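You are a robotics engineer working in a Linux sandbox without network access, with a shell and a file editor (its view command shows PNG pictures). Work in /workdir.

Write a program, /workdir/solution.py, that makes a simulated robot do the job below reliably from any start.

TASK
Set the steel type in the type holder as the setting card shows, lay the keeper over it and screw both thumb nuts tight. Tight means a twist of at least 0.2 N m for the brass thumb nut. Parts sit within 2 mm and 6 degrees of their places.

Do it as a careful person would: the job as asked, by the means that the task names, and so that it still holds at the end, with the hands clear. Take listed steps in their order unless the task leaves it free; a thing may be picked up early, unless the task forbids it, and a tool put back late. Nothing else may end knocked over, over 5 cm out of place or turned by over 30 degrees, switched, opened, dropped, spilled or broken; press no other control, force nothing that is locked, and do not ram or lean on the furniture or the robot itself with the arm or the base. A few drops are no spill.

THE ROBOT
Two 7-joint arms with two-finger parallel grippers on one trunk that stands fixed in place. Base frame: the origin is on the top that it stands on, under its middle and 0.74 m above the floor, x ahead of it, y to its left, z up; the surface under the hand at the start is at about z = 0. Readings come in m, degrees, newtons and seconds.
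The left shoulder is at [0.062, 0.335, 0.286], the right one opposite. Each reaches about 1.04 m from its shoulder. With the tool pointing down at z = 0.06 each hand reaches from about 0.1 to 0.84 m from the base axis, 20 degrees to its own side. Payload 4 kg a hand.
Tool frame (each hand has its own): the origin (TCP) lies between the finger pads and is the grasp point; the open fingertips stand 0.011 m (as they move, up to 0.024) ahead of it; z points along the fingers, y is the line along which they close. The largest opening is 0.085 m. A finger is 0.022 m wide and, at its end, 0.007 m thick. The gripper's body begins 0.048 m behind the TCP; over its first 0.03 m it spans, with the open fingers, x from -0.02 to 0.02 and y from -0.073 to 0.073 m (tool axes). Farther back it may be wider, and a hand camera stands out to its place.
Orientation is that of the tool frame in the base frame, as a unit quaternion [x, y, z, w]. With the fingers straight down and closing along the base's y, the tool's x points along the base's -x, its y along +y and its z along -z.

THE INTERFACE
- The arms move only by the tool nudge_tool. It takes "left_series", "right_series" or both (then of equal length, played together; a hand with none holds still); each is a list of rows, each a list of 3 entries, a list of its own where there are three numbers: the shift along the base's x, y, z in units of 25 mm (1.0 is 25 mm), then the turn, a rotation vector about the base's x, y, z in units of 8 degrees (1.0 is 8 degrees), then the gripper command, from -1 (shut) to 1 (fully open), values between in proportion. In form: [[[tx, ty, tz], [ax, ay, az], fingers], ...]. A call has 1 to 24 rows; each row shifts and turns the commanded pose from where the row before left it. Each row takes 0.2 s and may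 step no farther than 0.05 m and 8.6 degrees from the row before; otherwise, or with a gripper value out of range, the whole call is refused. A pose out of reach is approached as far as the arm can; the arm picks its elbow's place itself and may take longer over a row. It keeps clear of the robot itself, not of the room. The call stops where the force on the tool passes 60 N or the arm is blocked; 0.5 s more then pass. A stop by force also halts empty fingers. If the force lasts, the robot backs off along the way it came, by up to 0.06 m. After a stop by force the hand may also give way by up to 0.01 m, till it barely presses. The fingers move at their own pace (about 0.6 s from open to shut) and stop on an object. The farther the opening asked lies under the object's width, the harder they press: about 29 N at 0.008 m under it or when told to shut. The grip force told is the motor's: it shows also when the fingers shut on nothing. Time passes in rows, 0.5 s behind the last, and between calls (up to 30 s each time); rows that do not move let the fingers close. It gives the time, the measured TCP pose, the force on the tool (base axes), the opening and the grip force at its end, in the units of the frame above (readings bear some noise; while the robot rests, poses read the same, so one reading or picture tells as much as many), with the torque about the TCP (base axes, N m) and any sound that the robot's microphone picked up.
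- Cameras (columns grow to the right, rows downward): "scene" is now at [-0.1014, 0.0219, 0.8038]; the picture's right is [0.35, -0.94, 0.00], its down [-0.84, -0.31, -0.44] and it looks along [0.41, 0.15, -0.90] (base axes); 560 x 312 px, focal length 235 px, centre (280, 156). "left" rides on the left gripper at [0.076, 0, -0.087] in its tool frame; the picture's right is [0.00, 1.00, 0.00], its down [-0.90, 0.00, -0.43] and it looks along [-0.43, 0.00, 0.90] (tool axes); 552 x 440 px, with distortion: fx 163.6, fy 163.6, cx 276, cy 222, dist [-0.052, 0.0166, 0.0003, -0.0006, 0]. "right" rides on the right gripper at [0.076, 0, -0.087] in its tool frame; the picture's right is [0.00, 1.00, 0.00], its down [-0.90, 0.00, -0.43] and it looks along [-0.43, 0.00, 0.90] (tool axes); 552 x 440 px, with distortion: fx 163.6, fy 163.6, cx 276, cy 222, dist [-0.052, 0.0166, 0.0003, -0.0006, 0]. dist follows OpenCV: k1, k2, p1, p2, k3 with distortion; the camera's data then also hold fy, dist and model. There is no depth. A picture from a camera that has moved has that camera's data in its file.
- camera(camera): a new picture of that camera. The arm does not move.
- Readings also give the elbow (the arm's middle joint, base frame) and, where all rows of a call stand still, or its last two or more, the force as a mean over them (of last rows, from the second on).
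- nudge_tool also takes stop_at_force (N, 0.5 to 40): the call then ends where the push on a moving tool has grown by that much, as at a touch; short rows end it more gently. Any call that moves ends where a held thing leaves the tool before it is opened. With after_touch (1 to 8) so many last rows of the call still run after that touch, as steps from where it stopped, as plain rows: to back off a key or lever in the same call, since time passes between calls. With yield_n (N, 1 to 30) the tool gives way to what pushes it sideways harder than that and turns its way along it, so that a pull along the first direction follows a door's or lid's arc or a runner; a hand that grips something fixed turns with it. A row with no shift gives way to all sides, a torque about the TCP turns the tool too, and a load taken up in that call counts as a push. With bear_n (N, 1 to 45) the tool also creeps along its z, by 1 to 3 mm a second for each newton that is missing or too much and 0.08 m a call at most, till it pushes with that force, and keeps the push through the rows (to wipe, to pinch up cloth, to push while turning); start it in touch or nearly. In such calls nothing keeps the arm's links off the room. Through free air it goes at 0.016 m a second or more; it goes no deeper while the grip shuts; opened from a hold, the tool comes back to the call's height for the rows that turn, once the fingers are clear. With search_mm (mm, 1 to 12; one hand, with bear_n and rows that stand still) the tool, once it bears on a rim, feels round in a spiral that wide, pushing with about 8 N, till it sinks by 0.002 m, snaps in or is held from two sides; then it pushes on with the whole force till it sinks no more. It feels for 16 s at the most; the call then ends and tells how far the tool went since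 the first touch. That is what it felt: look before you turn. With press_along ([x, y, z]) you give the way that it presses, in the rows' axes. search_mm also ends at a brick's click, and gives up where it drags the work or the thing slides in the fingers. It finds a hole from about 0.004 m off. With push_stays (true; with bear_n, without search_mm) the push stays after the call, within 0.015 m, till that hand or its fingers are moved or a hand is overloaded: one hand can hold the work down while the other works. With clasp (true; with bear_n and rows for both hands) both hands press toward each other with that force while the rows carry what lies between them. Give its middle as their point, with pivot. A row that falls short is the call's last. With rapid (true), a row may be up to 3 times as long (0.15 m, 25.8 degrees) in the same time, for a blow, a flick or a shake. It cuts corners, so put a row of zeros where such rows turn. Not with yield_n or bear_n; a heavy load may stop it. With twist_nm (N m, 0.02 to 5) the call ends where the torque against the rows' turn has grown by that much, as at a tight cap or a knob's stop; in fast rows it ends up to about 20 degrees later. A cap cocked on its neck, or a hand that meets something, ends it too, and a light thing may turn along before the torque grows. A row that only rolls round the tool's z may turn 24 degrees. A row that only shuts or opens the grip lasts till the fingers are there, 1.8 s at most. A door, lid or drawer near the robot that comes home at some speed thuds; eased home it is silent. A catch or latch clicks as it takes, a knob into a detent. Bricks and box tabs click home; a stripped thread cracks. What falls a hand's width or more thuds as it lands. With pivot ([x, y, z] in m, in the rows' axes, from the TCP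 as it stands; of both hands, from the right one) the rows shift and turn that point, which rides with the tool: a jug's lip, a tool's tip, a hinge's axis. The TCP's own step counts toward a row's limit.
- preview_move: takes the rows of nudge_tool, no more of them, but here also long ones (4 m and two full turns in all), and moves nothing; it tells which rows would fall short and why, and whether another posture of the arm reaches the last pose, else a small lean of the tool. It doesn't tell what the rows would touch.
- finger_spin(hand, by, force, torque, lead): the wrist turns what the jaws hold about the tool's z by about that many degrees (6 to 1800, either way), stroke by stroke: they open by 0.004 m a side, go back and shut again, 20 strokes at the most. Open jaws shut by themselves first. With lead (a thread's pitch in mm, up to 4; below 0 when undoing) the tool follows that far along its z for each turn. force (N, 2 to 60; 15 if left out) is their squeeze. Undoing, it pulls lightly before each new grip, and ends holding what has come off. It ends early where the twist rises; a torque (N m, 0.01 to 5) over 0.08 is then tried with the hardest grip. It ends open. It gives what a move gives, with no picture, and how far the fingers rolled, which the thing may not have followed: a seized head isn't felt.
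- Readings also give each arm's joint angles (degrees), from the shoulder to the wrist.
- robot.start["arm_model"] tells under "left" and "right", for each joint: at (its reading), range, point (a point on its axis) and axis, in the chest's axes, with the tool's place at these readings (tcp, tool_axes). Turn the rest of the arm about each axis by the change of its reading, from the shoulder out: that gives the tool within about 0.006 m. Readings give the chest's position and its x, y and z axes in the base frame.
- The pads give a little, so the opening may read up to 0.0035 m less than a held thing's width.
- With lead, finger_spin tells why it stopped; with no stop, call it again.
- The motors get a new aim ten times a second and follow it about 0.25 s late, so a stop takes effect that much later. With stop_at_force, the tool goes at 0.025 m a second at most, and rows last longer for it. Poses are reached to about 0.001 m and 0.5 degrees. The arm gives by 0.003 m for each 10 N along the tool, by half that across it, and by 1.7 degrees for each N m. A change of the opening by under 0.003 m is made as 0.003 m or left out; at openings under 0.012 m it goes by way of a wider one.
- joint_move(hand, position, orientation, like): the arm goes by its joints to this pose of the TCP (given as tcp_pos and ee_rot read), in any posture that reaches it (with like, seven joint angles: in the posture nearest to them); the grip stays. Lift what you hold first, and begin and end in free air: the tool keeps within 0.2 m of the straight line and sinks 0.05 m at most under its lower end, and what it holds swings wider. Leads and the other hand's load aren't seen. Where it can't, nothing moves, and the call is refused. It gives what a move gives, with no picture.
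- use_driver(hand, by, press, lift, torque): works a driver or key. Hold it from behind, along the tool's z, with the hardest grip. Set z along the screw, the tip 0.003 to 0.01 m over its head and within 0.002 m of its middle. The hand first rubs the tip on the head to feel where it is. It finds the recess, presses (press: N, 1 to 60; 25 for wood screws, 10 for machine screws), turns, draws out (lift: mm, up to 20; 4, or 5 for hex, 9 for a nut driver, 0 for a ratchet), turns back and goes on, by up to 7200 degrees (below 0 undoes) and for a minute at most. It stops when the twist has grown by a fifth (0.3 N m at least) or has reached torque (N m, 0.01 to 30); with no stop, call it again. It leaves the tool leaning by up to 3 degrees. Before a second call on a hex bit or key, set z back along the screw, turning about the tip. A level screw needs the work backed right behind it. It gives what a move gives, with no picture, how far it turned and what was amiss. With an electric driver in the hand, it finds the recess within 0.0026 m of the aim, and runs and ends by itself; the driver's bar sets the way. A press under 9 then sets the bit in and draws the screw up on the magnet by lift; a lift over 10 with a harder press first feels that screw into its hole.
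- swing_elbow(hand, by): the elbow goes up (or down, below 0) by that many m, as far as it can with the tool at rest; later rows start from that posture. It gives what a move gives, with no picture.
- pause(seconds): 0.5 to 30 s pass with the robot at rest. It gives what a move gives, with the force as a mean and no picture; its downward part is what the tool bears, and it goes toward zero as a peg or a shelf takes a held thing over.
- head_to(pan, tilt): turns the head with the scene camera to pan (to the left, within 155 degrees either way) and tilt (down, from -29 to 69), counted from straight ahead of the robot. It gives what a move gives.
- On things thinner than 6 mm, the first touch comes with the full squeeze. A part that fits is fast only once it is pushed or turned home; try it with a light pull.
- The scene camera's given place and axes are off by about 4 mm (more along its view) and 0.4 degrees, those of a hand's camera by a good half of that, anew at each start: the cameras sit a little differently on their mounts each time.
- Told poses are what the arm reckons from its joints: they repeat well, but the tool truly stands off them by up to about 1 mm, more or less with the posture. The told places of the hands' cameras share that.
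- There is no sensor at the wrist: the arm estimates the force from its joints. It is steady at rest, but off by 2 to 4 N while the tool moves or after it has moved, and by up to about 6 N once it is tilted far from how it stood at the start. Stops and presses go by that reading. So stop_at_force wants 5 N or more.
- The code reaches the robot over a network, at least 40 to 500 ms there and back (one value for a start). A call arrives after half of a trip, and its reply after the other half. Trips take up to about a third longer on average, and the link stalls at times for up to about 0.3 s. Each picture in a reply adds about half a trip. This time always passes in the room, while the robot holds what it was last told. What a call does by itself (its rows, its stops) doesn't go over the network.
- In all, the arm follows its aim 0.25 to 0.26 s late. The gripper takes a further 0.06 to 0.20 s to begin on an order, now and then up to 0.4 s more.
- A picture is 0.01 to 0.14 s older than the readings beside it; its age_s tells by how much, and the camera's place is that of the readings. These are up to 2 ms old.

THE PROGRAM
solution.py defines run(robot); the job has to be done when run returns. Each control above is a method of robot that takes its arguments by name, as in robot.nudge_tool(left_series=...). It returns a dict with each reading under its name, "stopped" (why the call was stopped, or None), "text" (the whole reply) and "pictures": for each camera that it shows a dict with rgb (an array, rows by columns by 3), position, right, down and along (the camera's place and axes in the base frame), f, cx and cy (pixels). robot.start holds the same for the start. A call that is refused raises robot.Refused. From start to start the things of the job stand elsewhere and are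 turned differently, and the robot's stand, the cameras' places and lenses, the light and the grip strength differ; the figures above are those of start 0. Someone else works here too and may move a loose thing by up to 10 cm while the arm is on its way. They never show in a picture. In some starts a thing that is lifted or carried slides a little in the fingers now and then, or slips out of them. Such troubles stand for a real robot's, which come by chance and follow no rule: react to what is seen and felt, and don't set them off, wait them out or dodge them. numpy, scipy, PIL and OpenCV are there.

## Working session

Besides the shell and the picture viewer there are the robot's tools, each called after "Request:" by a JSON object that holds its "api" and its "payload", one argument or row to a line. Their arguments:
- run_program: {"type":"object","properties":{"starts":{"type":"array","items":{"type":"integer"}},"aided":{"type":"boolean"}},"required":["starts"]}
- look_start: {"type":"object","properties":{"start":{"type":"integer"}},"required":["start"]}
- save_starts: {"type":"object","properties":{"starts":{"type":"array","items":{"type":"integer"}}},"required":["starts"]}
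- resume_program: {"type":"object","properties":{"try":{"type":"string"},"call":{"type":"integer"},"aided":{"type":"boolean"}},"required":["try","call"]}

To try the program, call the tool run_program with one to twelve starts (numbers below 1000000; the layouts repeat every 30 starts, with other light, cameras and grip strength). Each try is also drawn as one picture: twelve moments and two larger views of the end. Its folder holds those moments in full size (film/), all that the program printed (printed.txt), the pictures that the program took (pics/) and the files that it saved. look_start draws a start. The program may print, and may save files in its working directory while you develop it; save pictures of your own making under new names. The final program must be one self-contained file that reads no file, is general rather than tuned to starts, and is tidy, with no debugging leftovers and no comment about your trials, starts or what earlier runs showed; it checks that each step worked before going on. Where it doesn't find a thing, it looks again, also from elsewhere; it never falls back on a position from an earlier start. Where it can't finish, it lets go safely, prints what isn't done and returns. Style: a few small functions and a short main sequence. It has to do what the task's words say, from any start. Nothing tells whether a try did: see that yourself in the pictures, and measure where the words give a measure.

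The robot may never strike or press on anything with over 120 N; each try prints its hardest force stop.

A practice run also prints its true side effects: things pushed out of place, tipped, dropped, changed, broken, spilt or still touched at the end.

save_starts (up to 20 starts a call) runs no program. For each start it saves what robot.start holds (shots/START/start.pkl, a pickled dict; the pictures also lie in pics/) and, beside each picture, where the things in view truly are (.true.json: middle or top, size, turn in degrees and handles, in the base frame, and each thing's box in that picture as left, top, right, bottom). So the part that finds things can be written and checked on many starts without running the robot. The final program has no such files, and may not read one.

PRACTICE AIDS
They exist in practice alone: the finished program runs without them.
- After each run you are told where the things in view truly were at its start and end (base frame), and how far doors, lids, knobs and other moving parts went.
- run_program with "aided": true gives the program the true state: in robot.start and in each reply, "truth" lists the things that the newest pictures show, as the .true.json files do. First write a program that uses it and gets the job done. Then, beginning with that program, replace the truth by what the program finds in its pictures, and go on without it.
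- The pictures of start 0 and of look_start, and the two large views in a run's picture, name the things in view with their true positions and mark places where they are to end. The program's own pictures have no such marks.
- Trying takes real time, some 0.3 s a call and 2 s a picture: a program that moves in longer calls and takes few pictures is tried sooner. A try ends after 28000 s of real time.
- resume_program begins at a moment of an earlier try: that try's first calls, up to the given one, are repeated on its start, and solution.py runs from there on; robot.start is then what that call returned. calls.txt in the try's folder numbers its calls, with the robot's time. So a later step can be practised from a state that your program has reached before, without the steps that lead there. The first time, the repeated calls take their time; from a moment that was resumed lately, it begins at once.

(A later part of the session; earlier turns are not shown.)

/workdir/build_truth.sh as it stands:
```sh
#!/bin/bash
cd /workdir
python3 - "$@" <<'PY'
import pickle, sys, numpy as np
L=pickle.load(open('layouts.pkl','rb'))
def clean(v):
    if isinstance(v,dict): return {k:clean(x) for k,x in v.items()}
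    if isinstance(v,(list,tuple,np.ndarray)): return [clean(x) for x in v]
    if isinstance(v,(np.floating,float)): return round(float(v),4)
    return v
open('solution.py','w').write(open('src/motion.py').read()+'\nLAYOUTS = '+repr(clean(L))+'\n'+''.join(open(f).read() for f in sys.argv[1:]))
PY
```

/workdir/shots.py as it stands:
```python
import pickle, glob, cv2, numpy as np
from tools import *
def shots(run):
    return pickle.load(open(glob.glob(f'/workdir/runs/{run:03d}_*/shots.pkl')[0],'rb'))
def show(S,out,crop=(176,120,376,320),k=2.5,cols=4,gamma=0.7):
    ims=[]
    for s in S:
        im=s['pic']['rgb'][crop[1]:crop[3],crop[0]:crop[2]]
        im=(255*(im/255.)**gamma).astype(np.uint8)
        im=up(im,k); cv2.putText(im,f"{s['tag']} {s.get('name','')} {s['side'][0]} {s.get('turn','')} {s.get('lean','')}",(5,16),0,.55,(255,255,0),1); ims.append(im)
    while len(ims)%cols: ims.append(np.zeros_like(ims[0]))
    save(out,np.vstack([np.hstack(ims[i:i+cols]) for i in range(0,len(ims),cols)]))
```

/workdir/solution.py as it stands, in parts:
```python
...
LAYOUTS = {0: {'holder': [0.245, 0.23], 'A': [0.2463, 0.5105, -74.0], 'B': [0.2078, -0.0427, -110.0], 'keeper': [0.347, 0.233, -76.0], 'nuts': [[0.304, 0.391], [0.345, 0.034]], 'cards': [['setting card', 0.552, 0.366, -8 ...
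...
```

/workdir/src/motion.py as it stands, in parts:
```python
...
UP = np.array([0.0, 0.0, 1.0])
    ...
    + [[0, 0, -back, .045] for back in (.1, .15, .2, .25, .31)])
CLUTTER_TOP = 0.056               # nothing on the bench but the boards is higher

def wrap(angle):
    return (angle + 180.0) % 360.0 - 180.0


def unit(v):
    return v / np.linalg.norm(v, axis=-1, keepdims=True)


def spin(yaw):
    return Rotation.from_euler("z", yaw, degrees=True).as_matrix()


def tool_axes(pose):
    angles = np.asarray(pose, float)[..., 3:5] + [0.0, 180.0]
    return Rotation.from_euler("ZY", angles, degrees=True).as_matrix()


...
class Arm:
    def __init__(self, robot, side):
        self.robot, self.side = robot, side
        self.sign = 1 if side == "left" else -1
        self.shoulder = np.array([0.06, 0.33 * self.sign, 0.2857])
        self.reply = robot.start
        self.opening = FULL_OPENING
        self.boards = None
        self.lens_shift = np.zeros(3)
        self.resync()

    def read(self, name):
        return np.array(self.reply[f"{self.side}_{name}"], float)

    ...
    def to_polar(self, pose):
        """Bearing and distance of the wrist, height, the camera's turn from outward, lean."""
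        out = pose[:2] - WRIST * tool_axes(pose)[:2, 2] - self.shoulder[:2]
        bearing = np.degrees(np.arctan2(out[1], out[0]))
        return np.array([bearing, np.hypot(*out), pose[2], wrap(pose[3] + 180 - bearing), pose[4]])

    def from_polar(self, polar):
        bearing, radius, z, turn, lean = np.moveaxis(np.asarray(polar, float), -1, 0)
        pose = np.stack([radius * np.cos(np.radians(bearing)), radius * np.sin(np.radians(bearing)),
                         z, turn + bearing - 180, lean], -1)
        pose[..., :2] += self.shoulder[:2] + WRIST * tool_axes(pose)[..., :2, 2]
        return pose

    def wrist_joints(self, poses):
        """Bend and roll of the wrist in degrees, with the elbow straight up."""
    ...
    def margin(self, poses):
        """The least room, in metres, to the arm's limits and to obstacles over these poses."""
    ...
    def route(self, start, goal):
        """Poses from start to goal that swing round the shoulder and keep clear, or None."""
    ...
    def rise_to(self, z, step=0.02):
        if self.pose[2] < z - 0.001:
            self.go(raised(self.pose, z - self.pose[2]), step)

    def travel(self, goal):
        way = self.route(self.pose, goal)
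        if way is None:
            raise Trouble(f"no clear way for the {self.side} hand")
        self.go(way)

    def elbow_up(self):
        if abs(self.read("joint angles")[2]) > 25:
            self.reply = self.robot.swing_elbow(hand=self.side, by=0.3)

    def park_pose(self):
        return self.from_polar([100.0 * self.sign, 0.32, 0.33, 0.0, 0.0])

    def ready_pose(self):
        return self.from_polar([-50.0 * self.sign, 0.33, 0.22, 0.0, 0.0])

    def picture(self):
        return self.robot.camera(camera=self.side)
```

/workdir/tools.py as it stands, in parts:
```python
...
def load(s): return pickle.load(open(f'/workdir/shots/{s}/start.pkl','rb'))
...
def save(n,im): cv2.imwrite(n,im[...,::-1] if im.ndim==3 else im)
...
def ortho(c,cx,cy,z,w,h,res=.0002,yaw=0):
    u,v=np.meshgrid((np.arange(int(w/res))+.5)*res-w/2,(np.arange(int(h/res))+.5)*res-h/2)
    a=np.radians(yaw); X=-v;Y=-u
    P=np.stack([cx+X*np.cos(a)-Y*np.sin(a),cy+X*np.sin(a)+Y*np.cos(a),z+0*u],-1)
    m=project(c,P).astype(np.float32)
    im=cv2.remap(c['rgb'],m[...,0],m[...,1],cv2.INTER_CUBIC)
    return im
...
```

```bash
cd /workdir && cat >> shots.py <<'EOF'
def all_runs(*nums):
    for n in nums:
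        for f in sorted(glob.glob(f'/workdir/runs/{n:03d}_*/shots.pkl')):
            yield f.split('/')[-2], pickle.load(open(f,'rb'))
def cam_axes(p): return np.array([p['right'],p['down'],p['along']]).T
EOF
python3 - <<'EOF'
import sys; sys.path.insert(0,'/workdir')
from shots import *
np.set_printoptions(precision=1,suppress=True,linewidth=200)
for name,S in all_runs(9,11):
    out=[]
    for i,s in enumerate(S):
        if s['tag']=='above' and S[i-1]['tag']=='lifted':
            v=[]
            for k in (S[i-1],s):
                t=min(k['truth'],key=lambda t:np.linalg.norm(np.array(t['centre'])-k['tcp']))
                v.append(cam_axes(k['pic']).T@(np.array(t['centre'])-k['pic']['position'])*1000)
            d=np.linalg.norm(v[1]-v[0])
            out.append(f"{s['name'][:2]}:{d:.1f}")
    print(name,' '.join(out))
print(S[0]['pic'].keys())
for name,S in all_runs(11):
    if name.endswith(('start12','start13')):
        sel=[s for s in S if s['tag'] in('survey','card')]
        show(sel,f'/workdir/tmp/{name[-2:]}.png',crop=(0,0,552,440),k=1.5,cols=2,gamma=.85)
EOF
```

```text
009_start1 K:0.9 3:0.5 5:1.5 2:0.6 -:0.8 7b:0.3 4:0.8 L:1.0 P:1.5 7a:0.9 ke:1.0 nu:0.6
009_start3 K:0.7 7a:0.8 3:0.8 2:0.8 -:1.4 7b:0.8 P:0.7 5:0.6 4:0.7 L:0.9 ke:0.8 nu:0.8
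009_start6 5:2.4
011_start10 5:1.2 2:1.6 4:0.6 L:1.5 K:1.2 7a:1.0 3:0.5 -:1.1 7b:0.5 P:0.8 ke:1.0 nu:0.2 nu:0.5
011_start11 7a:0.7 2:0.3 -:1.0 P:0.8 K:0.5 3:0.5 5:0.3 7b:0.7 4:1.0 L:0.5 ke:1.3 nu:1.1
011_start12 3:0.9 5:0.8 2:1.3 7b:0.9 4:0.8 L:0.7 P:1.6 K:0.7 7a:0.8 -:0.6 ke:0.5 nu:0.5 nu:0.7
011_start13 K:0.6 3:0.4 5:0.3 2:1.2 -:0.3 L:0.2 P:1.0 7a:1.2 7b:0.7 4:1.1 ke:1.2 nu:0.3 nu:0.6
011_start14 3:0.8 5:1.1 2:0.4 7b:0.8 4:0.7 L:1.6 K:0.6 7a:0.8 -:0.6 P:0.2 ke:1.0 nu:1.5 nu:0.7
011_start15 3:0.8 5:0.5 7b:1.2 4:0.4 L:0.7 K:0.9 7a:0.9 2:0.7 -:0.5 P:1.5 ke:0.6 nu:1.9 nu:1.0
011_start16 5:1.2 2:1.0 7b:1.2 4:0.6 L:0.8 P:1.3 K:0.7 7a:0.7 3:0.4 -:0.8 ke:1.0 nu:1.1 nu:0.7
011_start6 5:0.4 7b:1.0 4:1.9 L:0.6 K:0.4 7a:0.9 3:0.8 2:0.6 -:0.6 P:0.9 ke:0.3 nu:1.9 nu:1.2
011_start7 3:0.7 5:0.8 4:0.7 L:0.3 K:0.9 7a:0.6 2:0.4 -:1.1 7b:0.8 P:0.3 ke:0.8 nu:1.2 nu:0.8
011_start8 7a:1.7 3:0.2 5:0.7 2:2.0 -:0.3 7b:1.0 4:0.4 L:1.3 K:1.3 P:1.1 ke:1.2 nu:1.6 nu:0.6
dict_keys(['position', 'right', 'down', 'along', 'f', 'cx', 'cy', 'fy', 'dist', 'model', 'age_s', 'rgb'])
```

View /workdir/tmp/13.png

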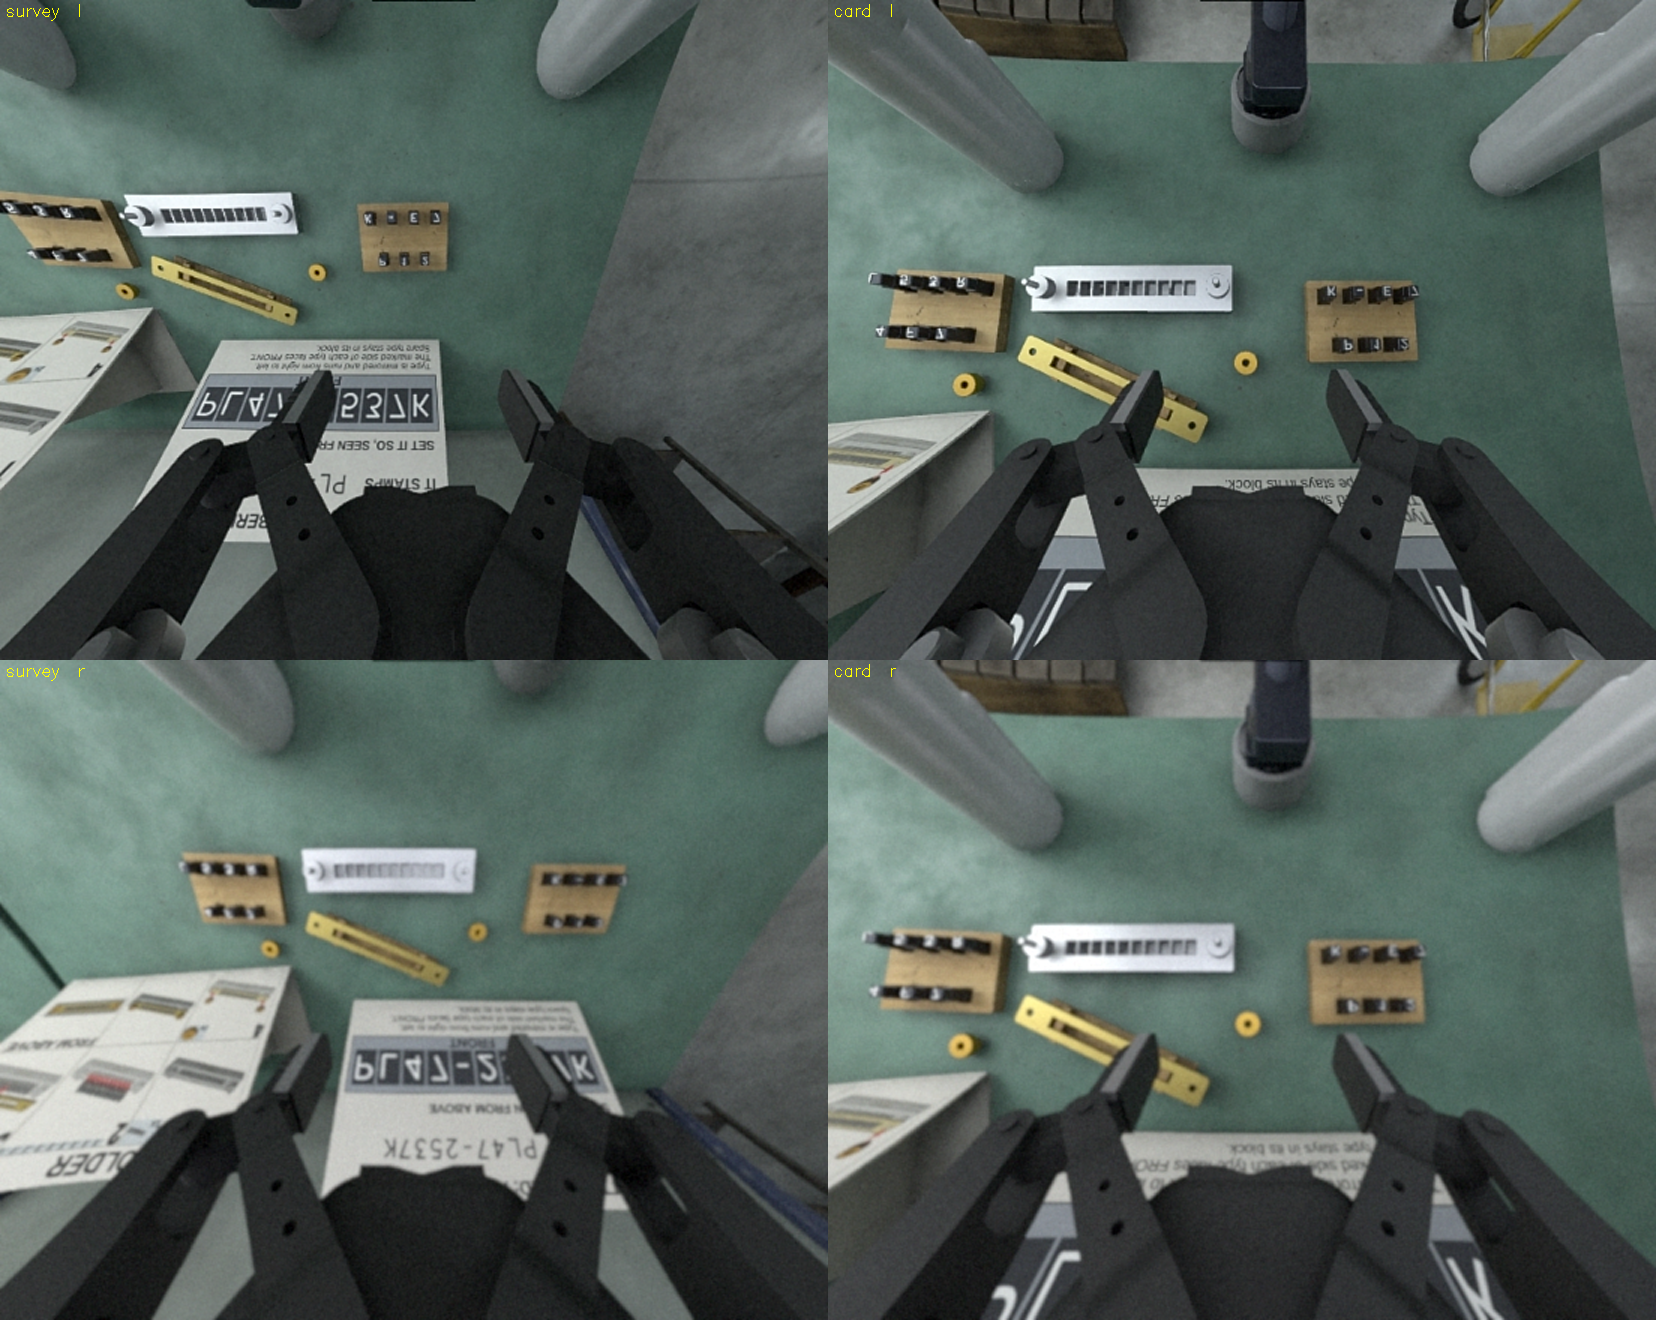

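```bash
cd /workdir && python3 - <<'EOF'
import sys; sys.path.insert(0,'/workdir')
from shots import *
sel=[]
want={('009_start6','5'),('011_start8','2'),('011_start6','4'),('011_start8','7a'),('011_start10','K'),('011_start7','L')}
for name,S in all_runs(9,11):
    for i,s in enumerate(S):
        if s['tag']=='above' and (name,s['name']) in want: sel+=[S[i-1],s]
show(sel,'/workdir/tmp/a.png',crop=(246,205,306,290),k=5,cols=6,gamma=.6)
EOF
```

```text
(no output)
```

View /workdir/tmp/a.png

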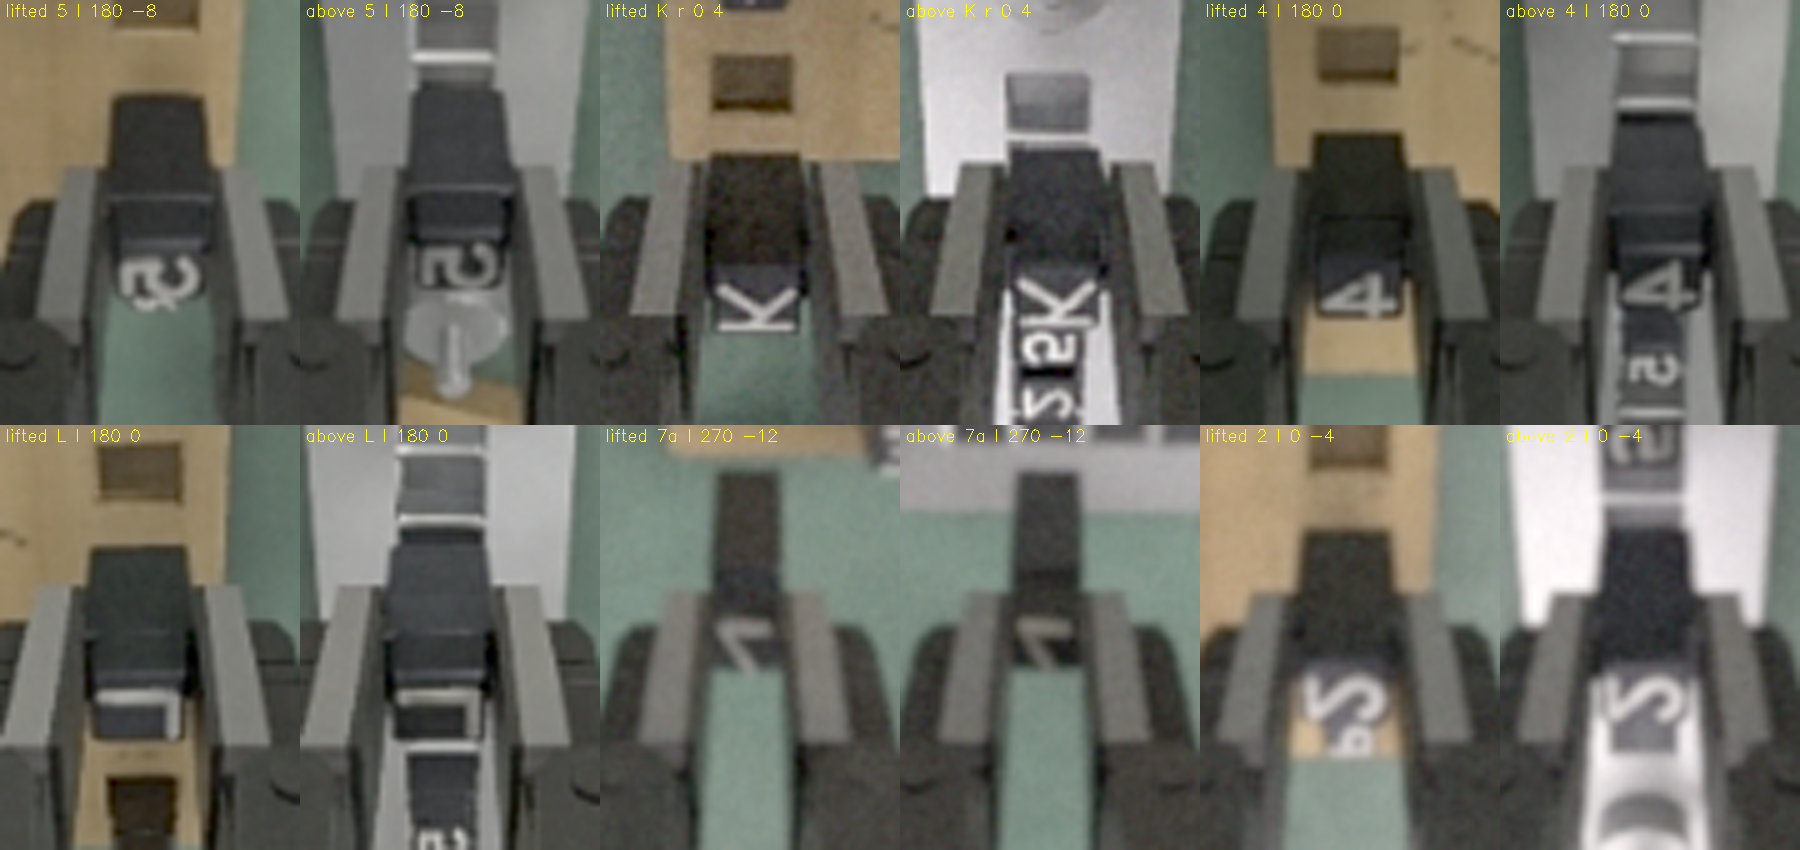

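```bash
cd /workdir && python3 - <<'EOF'
import sys; sys.path.insert(0,'/workdir')
from shots import *
import pickle
L=pickle.load(open('layouts.pkl','rb'))
ims=[]
for name,S in all_runs(11):
    st=int(name.split('start')[1]); hx,hy=L[st]['holder']
    c=[s for s in S if s['tag']=='ready'][0]
    p={k:(np.array(v) if isinstance(v,list) else v) for k,v in c['pic'].items()}
    o=ortho(p,hx,hy,.022,.28,.08,res=.0005)
    f=o.astype(float); g=np.clip((f[...,0]-.8*f[...,1])*4+60,0,255).astype(np.uint8)
    ims.append(np.hstack([o,np.dstack([g]*3)]))
save('tmp/a.png',np.vstack(ims))
EOF
```

```text
(no output)
```

View /workdir/tmp/a.png

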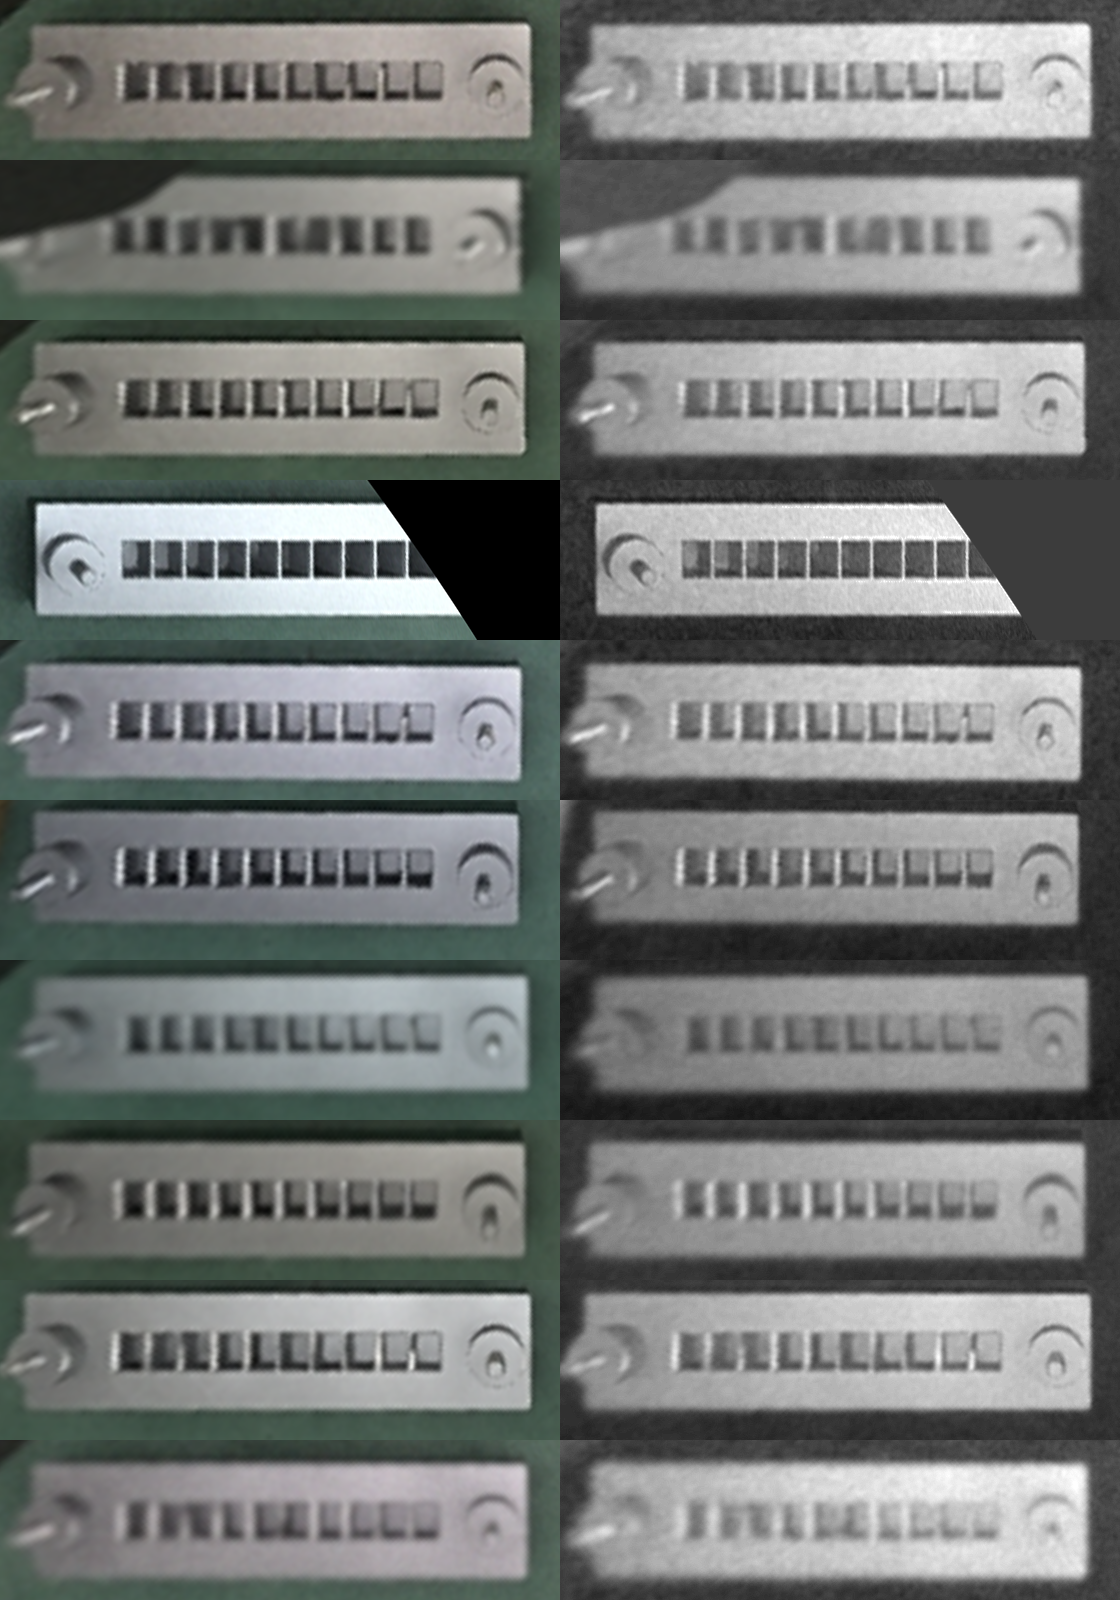

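```bash
cd /workdir && cat > src/camera.py <<'EOF'


# ---------------------------------------------------------------- cameras

def frame(place, axes=np.eye(3)):
    """A 4 x 4 pose."""
    result = np.eye(4)
    result[:3, :3], result[:3, 3] = axes, place
    return result


def flat_frame(x, y, z=0.0, yaw=0.0):
    return frame([x, y, z], spin(yaw))


def moved(pose, by):
    """The pose shifted (m) and turned (rotation vector, degrees) in its own axes."""
    return pose @ frame(by[:3], Rotation.from_rotvec(by[3:6], degrees=True).as_matrix())


def place_points(pose, points):
    return np.asarray(points, float) @ pose[:3, :3].T + pose[:3, 3]


def heading(pose):
    return np.degrees(np.arctan2(pose[1, 0], pose[0, 0]))


def lattice(width, depth, cell):
    """Points on a plane, as rows from back to front and columns from left to right."""
    u = (np.arange(round(width / cell)) - (round(width / cell) - 1) / 2) * cell
    v = (np.arange(round(depth / cell)) - (round(depth / cell) - 1) / 2) * -cell
    return np.stack(np.broadcast_arrays(u[None], v[:, None], 0.0), -1)


class Lens:
    """What has been learnt about one hand camera: its mounting error and how it shows the mat."""

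    def __init__(self):
        self.mount = np.zeros(6)
        self.mat = None


class View:
    """One picture of a hand camera."""

    def __init__(self, picture, lens, opening):
        self.lens, self.opening, self.data = lens, opening, picture
        self.told = frame(picture["position"], np.array([picture[k] for k in ("right", "down", "along")]).T)
        rgb = picture["rgb"].astype(np.float32)
        if lens.mat is None:
            pixels = rgb[:220].reshape(-1, 3) + 4
            greenness = pixels[:, 1] / pixels[:, 0]
            green = pixels[greenness > np.percentile(greenness, 60)]
            lens.mat = np.median(green / green[:, 1:2], axis=0)
        self.rgb = rgb / lens.mat
        red, green, blue = np.moveaxis(self.rgb, -1, 0)
        self.light, self.warm, self.yellow = rgb.mean(-1), red - green, green - blue
        self.dark = -self.light

    @property
    def origin(self):
        return moved(self.told, self.lens.mount)[:3, 3]

    def project(self, points, mount=None):
        pose = moved(self.told, self.lens.mount if mount is None else mount)
        x, y, z = np.moveaxis((points - pose[:3, 3]) @ pose[:3, :3], -1, 0)
        return to_pixels(self.data, x, y, z)

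    def shows(self, pixels):
        """Whether pixels lie in the picture and are not hidden by the gripper."""
        return in_picture(self.data, pixels, self.opening)

    def sample(self, channel, pixels):
        pixels = np.asarray(pixels, np.float32)
        rows = pixels.reshape(len(pixels), -1, 2)
        values = cv2.remap(getattr(self, channel), rows, None, cv2.INTER_CUBIC, borderMode=cv2.BORDER_REPLICATE)
        return values.reshape(pixels.shape[:-1] + values.shape[2:])

    def rectify(self, channel, pose, width, depth, cell):
        """The picture as it lies on the xy plane of a pose, and where that plane is seen."""
        pixels = self.project(place_points(pose, lattice(width, depth, cell)))
        return self.sample(channel, pixels), self.shows(pixels)


def to_pixels(camera, x, y, z):
    z = np.maximum(z, 0.3 * np.hypot(x, y) + 1e-6)
    x, y = x / z, y / z
    k1, k2, p1, p2, k3 = camera["dist"]
    r = x * x + y * y
    scale = 1 + r * (k1 + r * (k2 + r * k3))
    return np.stack([camera["cx"] + camera["f"] * (x * scale + 2 * p1 * x * y + p2 * (r + 2 * x * x)),
                     camera["cy"] + camera["fy"] * (y * scale + p1 * (r + 2 * y * y) + 2 * p2 * x * y)], -1)


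def in_picture(camera, pixels, opening):
    height, width = camera["rgb"].shape[:2]
    column, row = pixels[..., 0], pixels[..., 1]
    across, ahead = abs(column - camera["cx"]) / camera["f"], (row - camera["cy"]) / camera["f"]
    gap = opening / 0.246
    free = (ahead < 0.075 + 0.55 * np.maximum(across - gap - 0.09, 0)) | ((across < gap - 0.04) & (ahead < 0.55))
    return free & (column > 4) & (column < width - 5) & (row > 4) & (row < height - 5)


# An outline is an array of rows: a point on an edge, and the direction out of the thing there.

def rectangle(width, depth, z, spacing=0.004, corner=0.003):
    rows = []
    for size, half, way in ((width, depth / 2, [0, 1, 0]), (depth, width / 2, [1, 0, 0])):
        steps = np.linspace(-size / 2 + corner, size / 2 - corner, max(3, int(size / spacing)))
        for out in (np.array(way), -np.array(way)):
            rows += [np.r_[out * half + np.cross(UP, out) * s + z * UP, out] for s in steps]
    return np.array(rows)


def circle(radius, z, x=0.0, hole=False, count=28):
    out = np.array([spin(angle)[:, 0] for angle in np.arange(count) * 360 / count])
    return np.c_[out * radius + [x, 0, z], -out if hole else out]


def find_edges(view, channel, outline, pose, reach, hidden_sides):
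    """For the outline's points in view: the points, their edge's pixel and its normal."""
    points, out = place_points(pose, outline[:, :3]), outline[:, 3:] @ pose[:3, :3].T
    pixels = view.project(points)
    keep = view.shows(pixels)
    if hidden_sides:
        keep &= np.sum(unit(view.origin - points) * out, axis=1) < 0.12
    if not keep.any():
        return keep, np.zeros((0, 2)), np.zeros((0, 2)), np.zeros(0)
    points, out, pixels = points[keep], out[keep], pixels[keep]
    run = unit(view.project(points + 0.001 * np.cross(pose[:3, 2], out)) - pixels)
    normal = run[:, ::-1] * [1, -1]
    normal *= np.sign(np.sum(normal * (view.project(points + 0.001 * out) - pixels), axis=1))[:, None]
    steps = np.arange(-reach - 3, reach + 3.1, 0.25)
    line = pixels[:, None] + steps[:, None] * normal[:, None]
    profile = sum(view.sample(channel, line + side * run[:, None]) for side in (-1, 0, 1)) / 3
    fall = -gaussian_filter1d(profile, 3.5, axis=1, order=1)[:, 11:-11]
    best = fall[:, 1:-1].argmax(1) + 1
    before, peak, after = (fall[np.arange(len(fall)), best + k] for k in (-1, 0, 1))
    crest = (peak > before) & (peak >= after) & (peak > 0.35)
    offset = steps[best + 11] + 0.125 * (after - before) / np.maximum(2 * peak - before - after, 1e-6)
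    strength = np.where(crest, np.minimum(peak / (0.6 * np.percentile(peak, 70) + 1e-6), 1), 0) ** 2
    return keep, pixels + np.clip(offset, -reach, reach)[:, None] * normal, normal, strength


def align(views, channel, outline, pose, spread, reach=5.0, hidden_sides=True, calibrate=False):
    """Move a pose till its outline lies on the pictures' edges; returns it and the share that fits.

    spread tells how far the pose may be off in its own six freedoms. With calibrate, the
    camera's mounting error is found as well.
    """
    spread = np.r_[spread, MOUNT_SPREAD if calibrate else []]
    free = np.flatnonzero(spread)
    change = np.zeros(len(spread))
    change[6:] = views[0].lens.mount if calibrate else []
    for width in (reach, reach / 2, 2.0, 1.5):
        found = [find_edges(view, channel, outline, moved(pose, change), width, hidden_sides) for view in views]
        strength = np.concatenate([edges[3] for edges in found])
        if np.count_nonzero(strength) < 6:
            return pose, 0.0

        def misses(trial):
            points = place_points(moved(pose, trial), outline[:, :3])
            return np.concatenate([
                np.sum((view.project(points[keep], trial[6:] if calibrate else None) - pixels) * normal, axis=1)
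                for view, (keep, pixels, normal, _) in zip(views, found)])

        miss = misses(change)
        slopes = np.array([misses(change + 0.01 * spread * np.eye(len(spread))[i]) - miss for i in free]).T * 100
        step = np.zeros(len(free))
        for scale in (width, width / 2, width / 4, width / 4):
            weight = strength / (1 + ((miss + slopes @ step) / scale) ** 2) ** 2
            step = -np.linalg.solve(slopes.T * weight @ slopes + np.eye(len(free)),
                                    slopes.T @ (weight * miss) + change[free] / spread[free])
        change[free] += step * spread[free]
        if calibrate:
            views[0].lens.mount = change[6:].copy()
    return moved(pose, change), float(np.mean((abs(misses(change)) < 0.7) & (strength > 0.1)))


MOUNT_SPREAD = [0.002] * 3 + [0.2] * 3
EOF
cat > dev.py <<'EOF'
import sys, pickle, numpy as np
sys.path.insert(0,'/workdir')
from shots import *
np.set_printoptions(precision=2,suppress=True,linewidth=220)
def use(*names):
    g={}
    exec(''.join(open(f'/workdir/src/{n}.py').read() for n in names),g)
    return g
LAY=pickle.load(open('/workdir/layouts.pkl','rb'))
EOF
cat > tmp/t10.py <<'EOF'
from dev import *
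globals().update(use('motion','camera'))
for dims in ((.245,.056,.022),):
  OUT=rectangle(*dims)
  for name,S in all_runs(9,11):
    st=int(name.split('start')[1]); hx,hy=LAY[st%30]['holder']
    for side in ('left','right'):
        lens=Lens()
        V=[(s,View(s['pic'],lens,s['width'])) for s in S if s['side']==side and s['tag'] in('survey','ready','card','above') and s.get('name') not in('nut','keeper')]
        H=flat_frame(hx,hy,0,-90)
        p,sup=align([v for s,v in V if s['tag']!='above'],'warm',OUT,H,[.005,.005,0,0,0,1],hidden_sides=False,calibrate=True)
        m1=lens.mount*[1000,1000,1000,1,1,1]
        errs=[]
        for s,v in V:
            if s['tag']=='above':
                q,su=align([v],'warm',OUT,p,[.001,.001,0,0,0,.2],reach=3,hidden_sides=False)
                loc=np.linalg.inv(H)@np.r_[s['seat'],1]
                errs.append((q@loc)[:2]-s['seat'][:2])
        p2,sup2=align([v for s,v in V],'warm',OUT,H,[.005,.005,0,0,0,1],hidden_sides=False,calibrate=True)
        errs=np.array(errs).reshape(-1,2)*1000
        print(name[4:],side[0],len(V),f'{sup:.2f}',(p-H)[:2,3]*1000,f'{heading(p)+90:.2f}',m1,'| all',(p2-H)[:2,3]*1000,lens.mount*[1000,1000,1000,1,1,1],'| loc',errs.mean(0),errs.std(0))
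EOF
PYTHONPATH=/workdir python3 tmp/t10.py 2>&1 | grep -v Warn
```

```text
Traceback (most recent call last):
  File "/workdir/tmp/t10.py", line 1, in <module>
    from dev import *
  File "/workdir/dev.py", line 3, in <module>
    from shots import *
  File "/workdir/shots.py", line 1, in <module>
    import pickle, glob, cv2, numpy as np
ModuleNotFoundError: No module named 'cv2'
```

```bash
cd /workdir && echo $PYTHONPATH; cat > py <<'EOF'
#!/bin/bash
cd /workdir; PYTHONPATH=/workdir:$PYTHONPATH OMP_NUM_THREADS=1 OPENBLAS_NUM_THREADS=1 exec python3 "$@"
EOF
chmod +x py; time ./py tmp/t10.py 2>&1 | grep -v Warn
```

```text
  print(name[4:],side[0],len(V),f'{sup:.2f}',(p-H)[:2,3]*1000,f'{heading(p)+90:.2f}',m1,'| all',(p2-H)[:2,3]*1000,lens.mount*[1000,1000,1000,1,1,1],'| loc',errs.mean(0),errs.std(0))
  ret = um.true_divide(
  ret = _var(a, axis=axis, dtype=dtype, out=out, ddof=ddof,
  arrmean = um.true_divide(arrmean, div, out=arrmean,
  ret = um.true_divide(
start1 l 13 0.98 [-1.    2.27] -0.36 [ 2.22 -1.36  1.78  0.23 -0.14  0.29] | all [-0.06  1.94] [ 1.99 -0.96  0.76  0.24 -0.09  0.07] | loc [-0.12  2.21] [0.21 0.71]
start1 r 5 0.97 [ 0.36 -1.27] 0.02 [-0.99 -0.03 -2.24  0.16  0.   -0.09] | all [ 0.37 -1.5 ] [-1.32 -0.6  -2.97  0.05  0.06 -0.13] | loc [ 0.56 -2.36] [0. 0.]
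start3 l 11 0.98 [-1.46 -1.27] -0.15 [ 0.72 -0.13 -0.34  0.03  0.09  0.17] | all [-0.33 -1.53] [ 0.5   0.49 -0.61  0.1   0.14 -0.07] | loc [-0.48 -1.63] [0.4  0.46]
start3 r 7 0.94 [-0.53  1.19] -0.02 [ 1.8   2.24  0.85  0.08  0.15 -0.13] | all [-1.53  0.88] [ 1.74  1.58 -1.17 -0.05  0.09  0.01] | loc [-2.42  1.47] [0.28 0.24]
start6 l 4 0.97 [1.14 0.56] 0.03 [-0.37  0.41  2.56  0.09 -0.05 -0.05] | all [ 1.56 -0.07] [-1.77  0.12  2.87  0.03  0.08 -0.06] | loc [0.51 0.56] [0. 0.]
start6 r 1 0.96 [-0.69 -0.43] -0.08 [ 0.08 -0.94  2.24 -0.05 -0.13 -0.06] | all [-0.69 -0.43] [ 0.08 -0.94  2.24 -0.05 -0.13 -0.06] | loc [nan nan] [nan nan]
start10 l 7 0.96 [-1.   -1.17] 0.35 [-0.44  0.62  3.99  0.04  0.02 -0.15] | all [-0.96 -0.91] [-0.29  0.15  4.27 -0.01  0.   -0.16] | loc [-0.8  -0.86] [0.16 0.08]
start10 r 8 0.98 [-0.07 -0.76] -0.03 [ 0.13  0.14  2.68 -0.08  0.06  0.04] | all [-0.66 -0.25] [-1.08  0.52  2.7   0.01  0.2   0.02] | loc [ 0.06 -0.22] [0.12 0.15]
start11 l 7 0.94 [ 3.33 -2.51] -0.07 [-0.49 -1.05  4.89  0.05 -0.05 -0.02] | all [ 1.24 -0.4 ] [ 0.73 -1.31  5.29  0.2   0.24 -0.31] | loc [ 1.86 -2.52] [1.34 0.02]
start11 r 8 0.97 [ 2.14 -0.76] -0.20 [ 1.23 -0.23  1.97 -0.05  0.11  0.02] | all [ 1.1  -0.67] [ 0.56  0.47  2.77  0.1   0.23 -0.1 ] | loc [ 1.42 -0.22] [0.1  0.26]
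start12 l 10 0.93 [ 0.6 -3. ] 0.06 [ 0.2   0.1  -0.72  0.1   0.05  0.02] | all [-0.25 -1.86] [ 0.87 -1.24 -2.   -0.08  0.1   0.09] | loc [ 0.25 -1.49] [0.64 0.75]
start12 r 5 0.98 [ 0.13 -1.54] -0.03 [ 1.24  1.54  0.82 -0.09  0.07  0.03] | all [-0.1  -0.48] [ 1.04  2.29 -0.63 -0.03  0.06  0.08] | loc [ 0.19 -0.66] [0.08 0.43]
start13 l 11 0.98 [-0.37 -1.32] -0.27 [ 0.1   0.54 -1.41  0.17 -0.16  0.24] | all [ 0.04 -1.43] [ 0.61  0.4  -1.88  0.12 -0.21  0.11] | loc [ 0.39 -1.25] [0.2  0.36]
start13 r 7 0.96 [ 0.35 -0.02] -0.19 [-1.75  0.11  5.53  0.15  0.   -0.1 ] | all [ 0.25 -0.44] [-1.87 -0.5   5.06  0.06 -0.01 -0.13] | loc [ 0.39 -0.4 ] [0.1  0.52]
start14 l 10 0.96 [-0.12  2.25] -0.51 [-0.36 -0.07  2.36  0.11 -0.03  0.05] | all [-0.22  2.26] [-0.54 -0.85  2.1   0.01  0.06 -0.32] | loc [-0.1   2.75] [0.03 0.1 ]
start14 r 7 0.99 [ 1.19 -1.33] -0.10 [ 2.24  0.92  0.68 -0.06  0.12  0.03] | all [ 0.23 -0.83] [ 1.48  1.66 -0.07  0.04  0.21 -0.07] | loc [ 0.67 -0.85] [0.1  0.43]
start15 l 9 0.97 [1.38 1.76] -0.28 [ 2.13  2.79 -2.86  0.02  0.17  0.01] | all [1.6  1.92] [ 1.7   1.67 -2.79 -0.14  0.23 -0.08] | loc [1.35 2.15] [0.07 0.33]
start15 r 8 0.94 [ 0.11 -1.6 ] -0.18 [-1.39  0.02  0.71  0.04 -0.13 -0.04] | all [-0.   -1.24] [-1.55  0.32  1.74  0.18 -0.16 -0.08] | loc [ 0.2  -1.13] [0.07 0.53]
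start16 l 9 0.97 [ 1.59 -1.12] 0.32 [ 0.76  0.86  2.17  0.04  0.07 -0.02] | all [ 1.56 -0.73] [ 0.65  0.5   1.35 -0.06  0.05  0.17] | loc [ 1.39 -0.2 ] [0.11 0.33]
start16 r 6 0.97 [-0.53 -1.7 ] 0.07 [-0.09  0.93 -1.09 -0.01 -0.02  0.01] | all [-0.45 -1.22] [-0.13  0.69 -2.93 -0.12 -0.07  0.08] | loc [-0.26 -1.81] [0.09 0.46]
start6 l 8 0.96 [1.01 0.92] -0.01 [ 0.03  0.26  2.45  0.09 -0.03 -0.05] | all [1.38 1.73] [-1.51 -0.55  2.42 -0.06  0.13  0.11] | loc [0.33 1.75] [0.04 0.48]
start6 r 9 0.93 [ 0.57 -1.02] -0.04 [-0.14 -0.87  3.94 -0.06 -0.04 -0.01] | all [ 0.23 -0.43] [-0.94 -1.62  3.78 -0.12 -0.03 -0.03] | loc [ 0.53 -1.02] [0.64 0.17]
start7 l 7 0.91 [ 1.34 -1.46] 0.06 [ 1.6   0.73  5.82 -0.08  0.1   0.01] | all [ 1.42 -1.47] [ 1.47  0.49  7.65 -0.02  0.17 -0.06] | loc [ 1.16 -1.95] [0.1  0.43]
start7 r 8 0.98 [ 0.61 -0.05] -0.28 [ 1.9   0.32  2.54 -0.05  0.04 -0.01] | all [-0.45 -0.37] [ 1.85  0.88  2.24 -0.01  0.13 -0.24] | loc [-0.69 -0.1 ] [0.09 0.2 ]
start8 l 12 0.95 [-1.13 -1.45] 0.04 [ 1.19 -0.47  3.18  0.01  0.08 -0.05] | all [-1.45 -1.59] [ 0.84 -1.77  2.4  -0.17  0.17 -0.03] | loc [-1.85 -1.29] [0.58 0.58]
start8 r 5 0.98 [-1.27 -0.94] 0.38 [ 0.7  -0.84  2.32 -0.03 -0.01  0.02] | all [-0.94 -0.01] [-0.07 -1.28  1.71 -0.06  0.    0.18] | loc [-0.82 -0.6 ] [0.81 0.33]
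real	0m4.005s
user	0m3.613s
sys	0m0.288s
```

```bash
cd /workdir && python3 - <<'EOF'
s=open('src/motion.py').read()
s=s.replace('''    def picture(self):
        return self.robot.camera(camera=self.side)''','''    def look(self):
        self.reply = self.robot.pause(seconds=0.5)
        picture = self.robot.camera(camera=self.side)["pictures"][self.side]
        return View(picture, self.lens, float(self.read("width")))

    def viewpoints(self, points, toward=UP, nearest=0.15):
        """Poses that show all these points from a direction, the handiest first."""
        yaw, lean, distance = np.meshgrid(np.arange(-180, 180, 15), np.arange(-30, 46, 15),
                                          nearest + np.arange(0, 0.2, 0.025))
        poses = np.c_[np.zeros((yaw.size, 3)), yaw.ravel(), lean.ravel()]
        axes = tool_axes(poses)
        eyes = np.mean(points, axis=0) + distance.reshape(-1, 1) * toward
        poses[:, :3] = eyes - axes @ CAMERA_PLACE
        seen = np.moveaxis((points - eyes[:, None]) @ axes @ CAMERA_AXES, -1, 0)
        camera = self.robot.start["pictures"][self.side]
        pixels = to_pixels(camera, *seen)
        shown = in_picture(camera, pixels, 0.0).all(1) & (abs(pixels[..., 0] - camera["cx"]) < 200).all(1)
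        cost = 600 * distance.ravel() + 0.4 * abs(lean.ravel()) + 0.15 * abs(self.wrist_joints(poses)[1])
        for i in np.argsort(cost):
            if shown[i] and self.margin(poses[i]) > 0.008:
                yield poses[i]
''')
s=s.replace("self.lens_shift = np.zeros(3)","self.lens = Lens()")
s=s.replace("CLUTTER_TOP =","CAMERA_PLACE = np.array([0.076, 0.0, -0.087])\nCAMERA_AXES = np.array([[0, -0.9, -0.43], [1, 0, 0], [0, -0.43, 0.9]])\nCLUTTER_TOP =")
open('src/motion.py','w').write(s)
EOF
cat > src/collect.py <<'EOF'
import pickle
SHOTS = []
def shot(arm, tag, **info):
    arm.reply = arm.robot.pause(seconds=.5)
    r = arm.robot.camera(camera=arm.side)
    SHOTS.append(dict(tag=tag, side=arm.side, pic=r['pictures'][arm.side], tcp=arm.read('tcp_pos'), rot=arm.read('ee_rot'), width=float(arm.read('width')), q=arm.read('joint angles'), truth=r.get('truth'), pose=arm.pose, **info))
    return r.get('truth', [])
def board_points(cards):
    pts = []
    for _, x, y, yaw in cards:
        u, t = np.meshgrid(np.arange(-.21, .211, .01), np.arange(0, .266, .01))
        pts.append(np.stack([u, t * .505 - .0965, t], -1).reshape(-1, 3) @ spin(yaw).T + [x, y, 0])
    return cKDTree(np.vstack(pts)) if pts else None
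def run(robot):
    try: main(robot)
    except Trouble as t: print(t)
    finally: pickle.dump(SHOTS, open('shots.pkl', 'wb'))
def corners(x, y, yaw, w, d, z): return place_points(flat_frame(x, y, z, yaw), [[a * w / 2, b * d / 2, 0] for a in (-1, 1) for b in (-1, 1)])
def visit(arm, pose, tag, **info):
    if arm.margin(pose) > 0 and arm.route(arm.pose, pose) is not None:
        arm.travel(pose); shot(arm, tag, **info); return True
def main(robot):
    key = min(LAYOUTS, key=lambda k: np.abs(np.array(LAYOUTS[k]['start']) - np.r_[robot.start['left_tcp_pos'], robot.start['right_tcp_pos']]).sum())
    L = LAYOUTS[key]
    arms = [Arm(robot, s) for s in ('left', 'right')]
    cards = {c[0]: c for c in L['cards']}
    for arm in arms:
        arm.rise_to(.34, .04); arm.boards = board_points(cards.values())
    for arm in arms: arm.travel(arm.park_pose())
    for arm in arms:
        arm.travel(np.array([.33, .13 * arm.sign, .33, 0, 0]))
        for t in shot(arm, 'survey'):
            if 'card' in t['name'] or 'leaflet' in t['name']: cards[t['name']] = (t['name'], *t['centre'][:2], t['yaw'])
        for a in arms: a.boards = board_points(cards.values())
        visit(arm, arm.from_polar([-40 * arm.sign, .36, .34, 0, 10]), 'survey2')
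        arm.travel(arm.park_pose())
    hx, hy = L['holder']
    for arm in arms:
        arm.travel(arm.ready_pose()); arm.elbow_up()
        c = cards.get('setting card')
        if c:
            pts = place_points(flat_frame(c[1], c[2], 0, c[3]), [[u, z * .505 - .0965, z] for u in (-.22, .22) for z in (.05, .16)])
            for pose in arm.viewpoints(pts, spin(c[3]) @ unit(np.array([0, -1, 1.])), .22):
                if visit(arm, pose, 'card', card=c): break
        for b in 'AB':
            for pose in arm.viewpoints(corners(*L[b], .15, .11, .044), UP, .125):
                if visit(arm, pose, 'block', block=L[b]): break
        pts = corners(hx, hy, -90, .265, .07, .022)
        done = []
        for pose in arm.viewpoints(pts, UP, .15):
            if all(abs(wrap(pose[3] - y)) > 40 for y in done): done.append(pose[3]); SH = pose
            else: continue
        poses = []
        for pose in arm.viewpoints(pts, UP, .15):
            if all(abs(wrap(pose[3] - p[3])) > 40 for p in poses): poses.append(pose)
        for pose in sorted(poses, key=lambda p: arm.to_polar(p)[3]): visit(arm, pose, 'holder')
        for u in (-.072, .072):
            for yaw in (0, 90, 180, 270):
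                for lean in (0, -20, 20):
                    if visit(arm, np.array([hx, hy + u, .095, yaw, lean]), 'local', seat=np.array([hx, hy + u, .022])): break
        arm.rise_to(.12)
        for pose in arm.viewpoints(corners(*L['keeper'], .26, .06, .022), UP, .14):
            if visit(arm, pose, 'keeper'): break
        arm.travel(arm.park_pose())
EOF
cat src/camera.py src/collect.py > tmp/c.py && ./build_truth.sh tmp/c.py && python3 -c "import solution"
```

```text
(no output)
```

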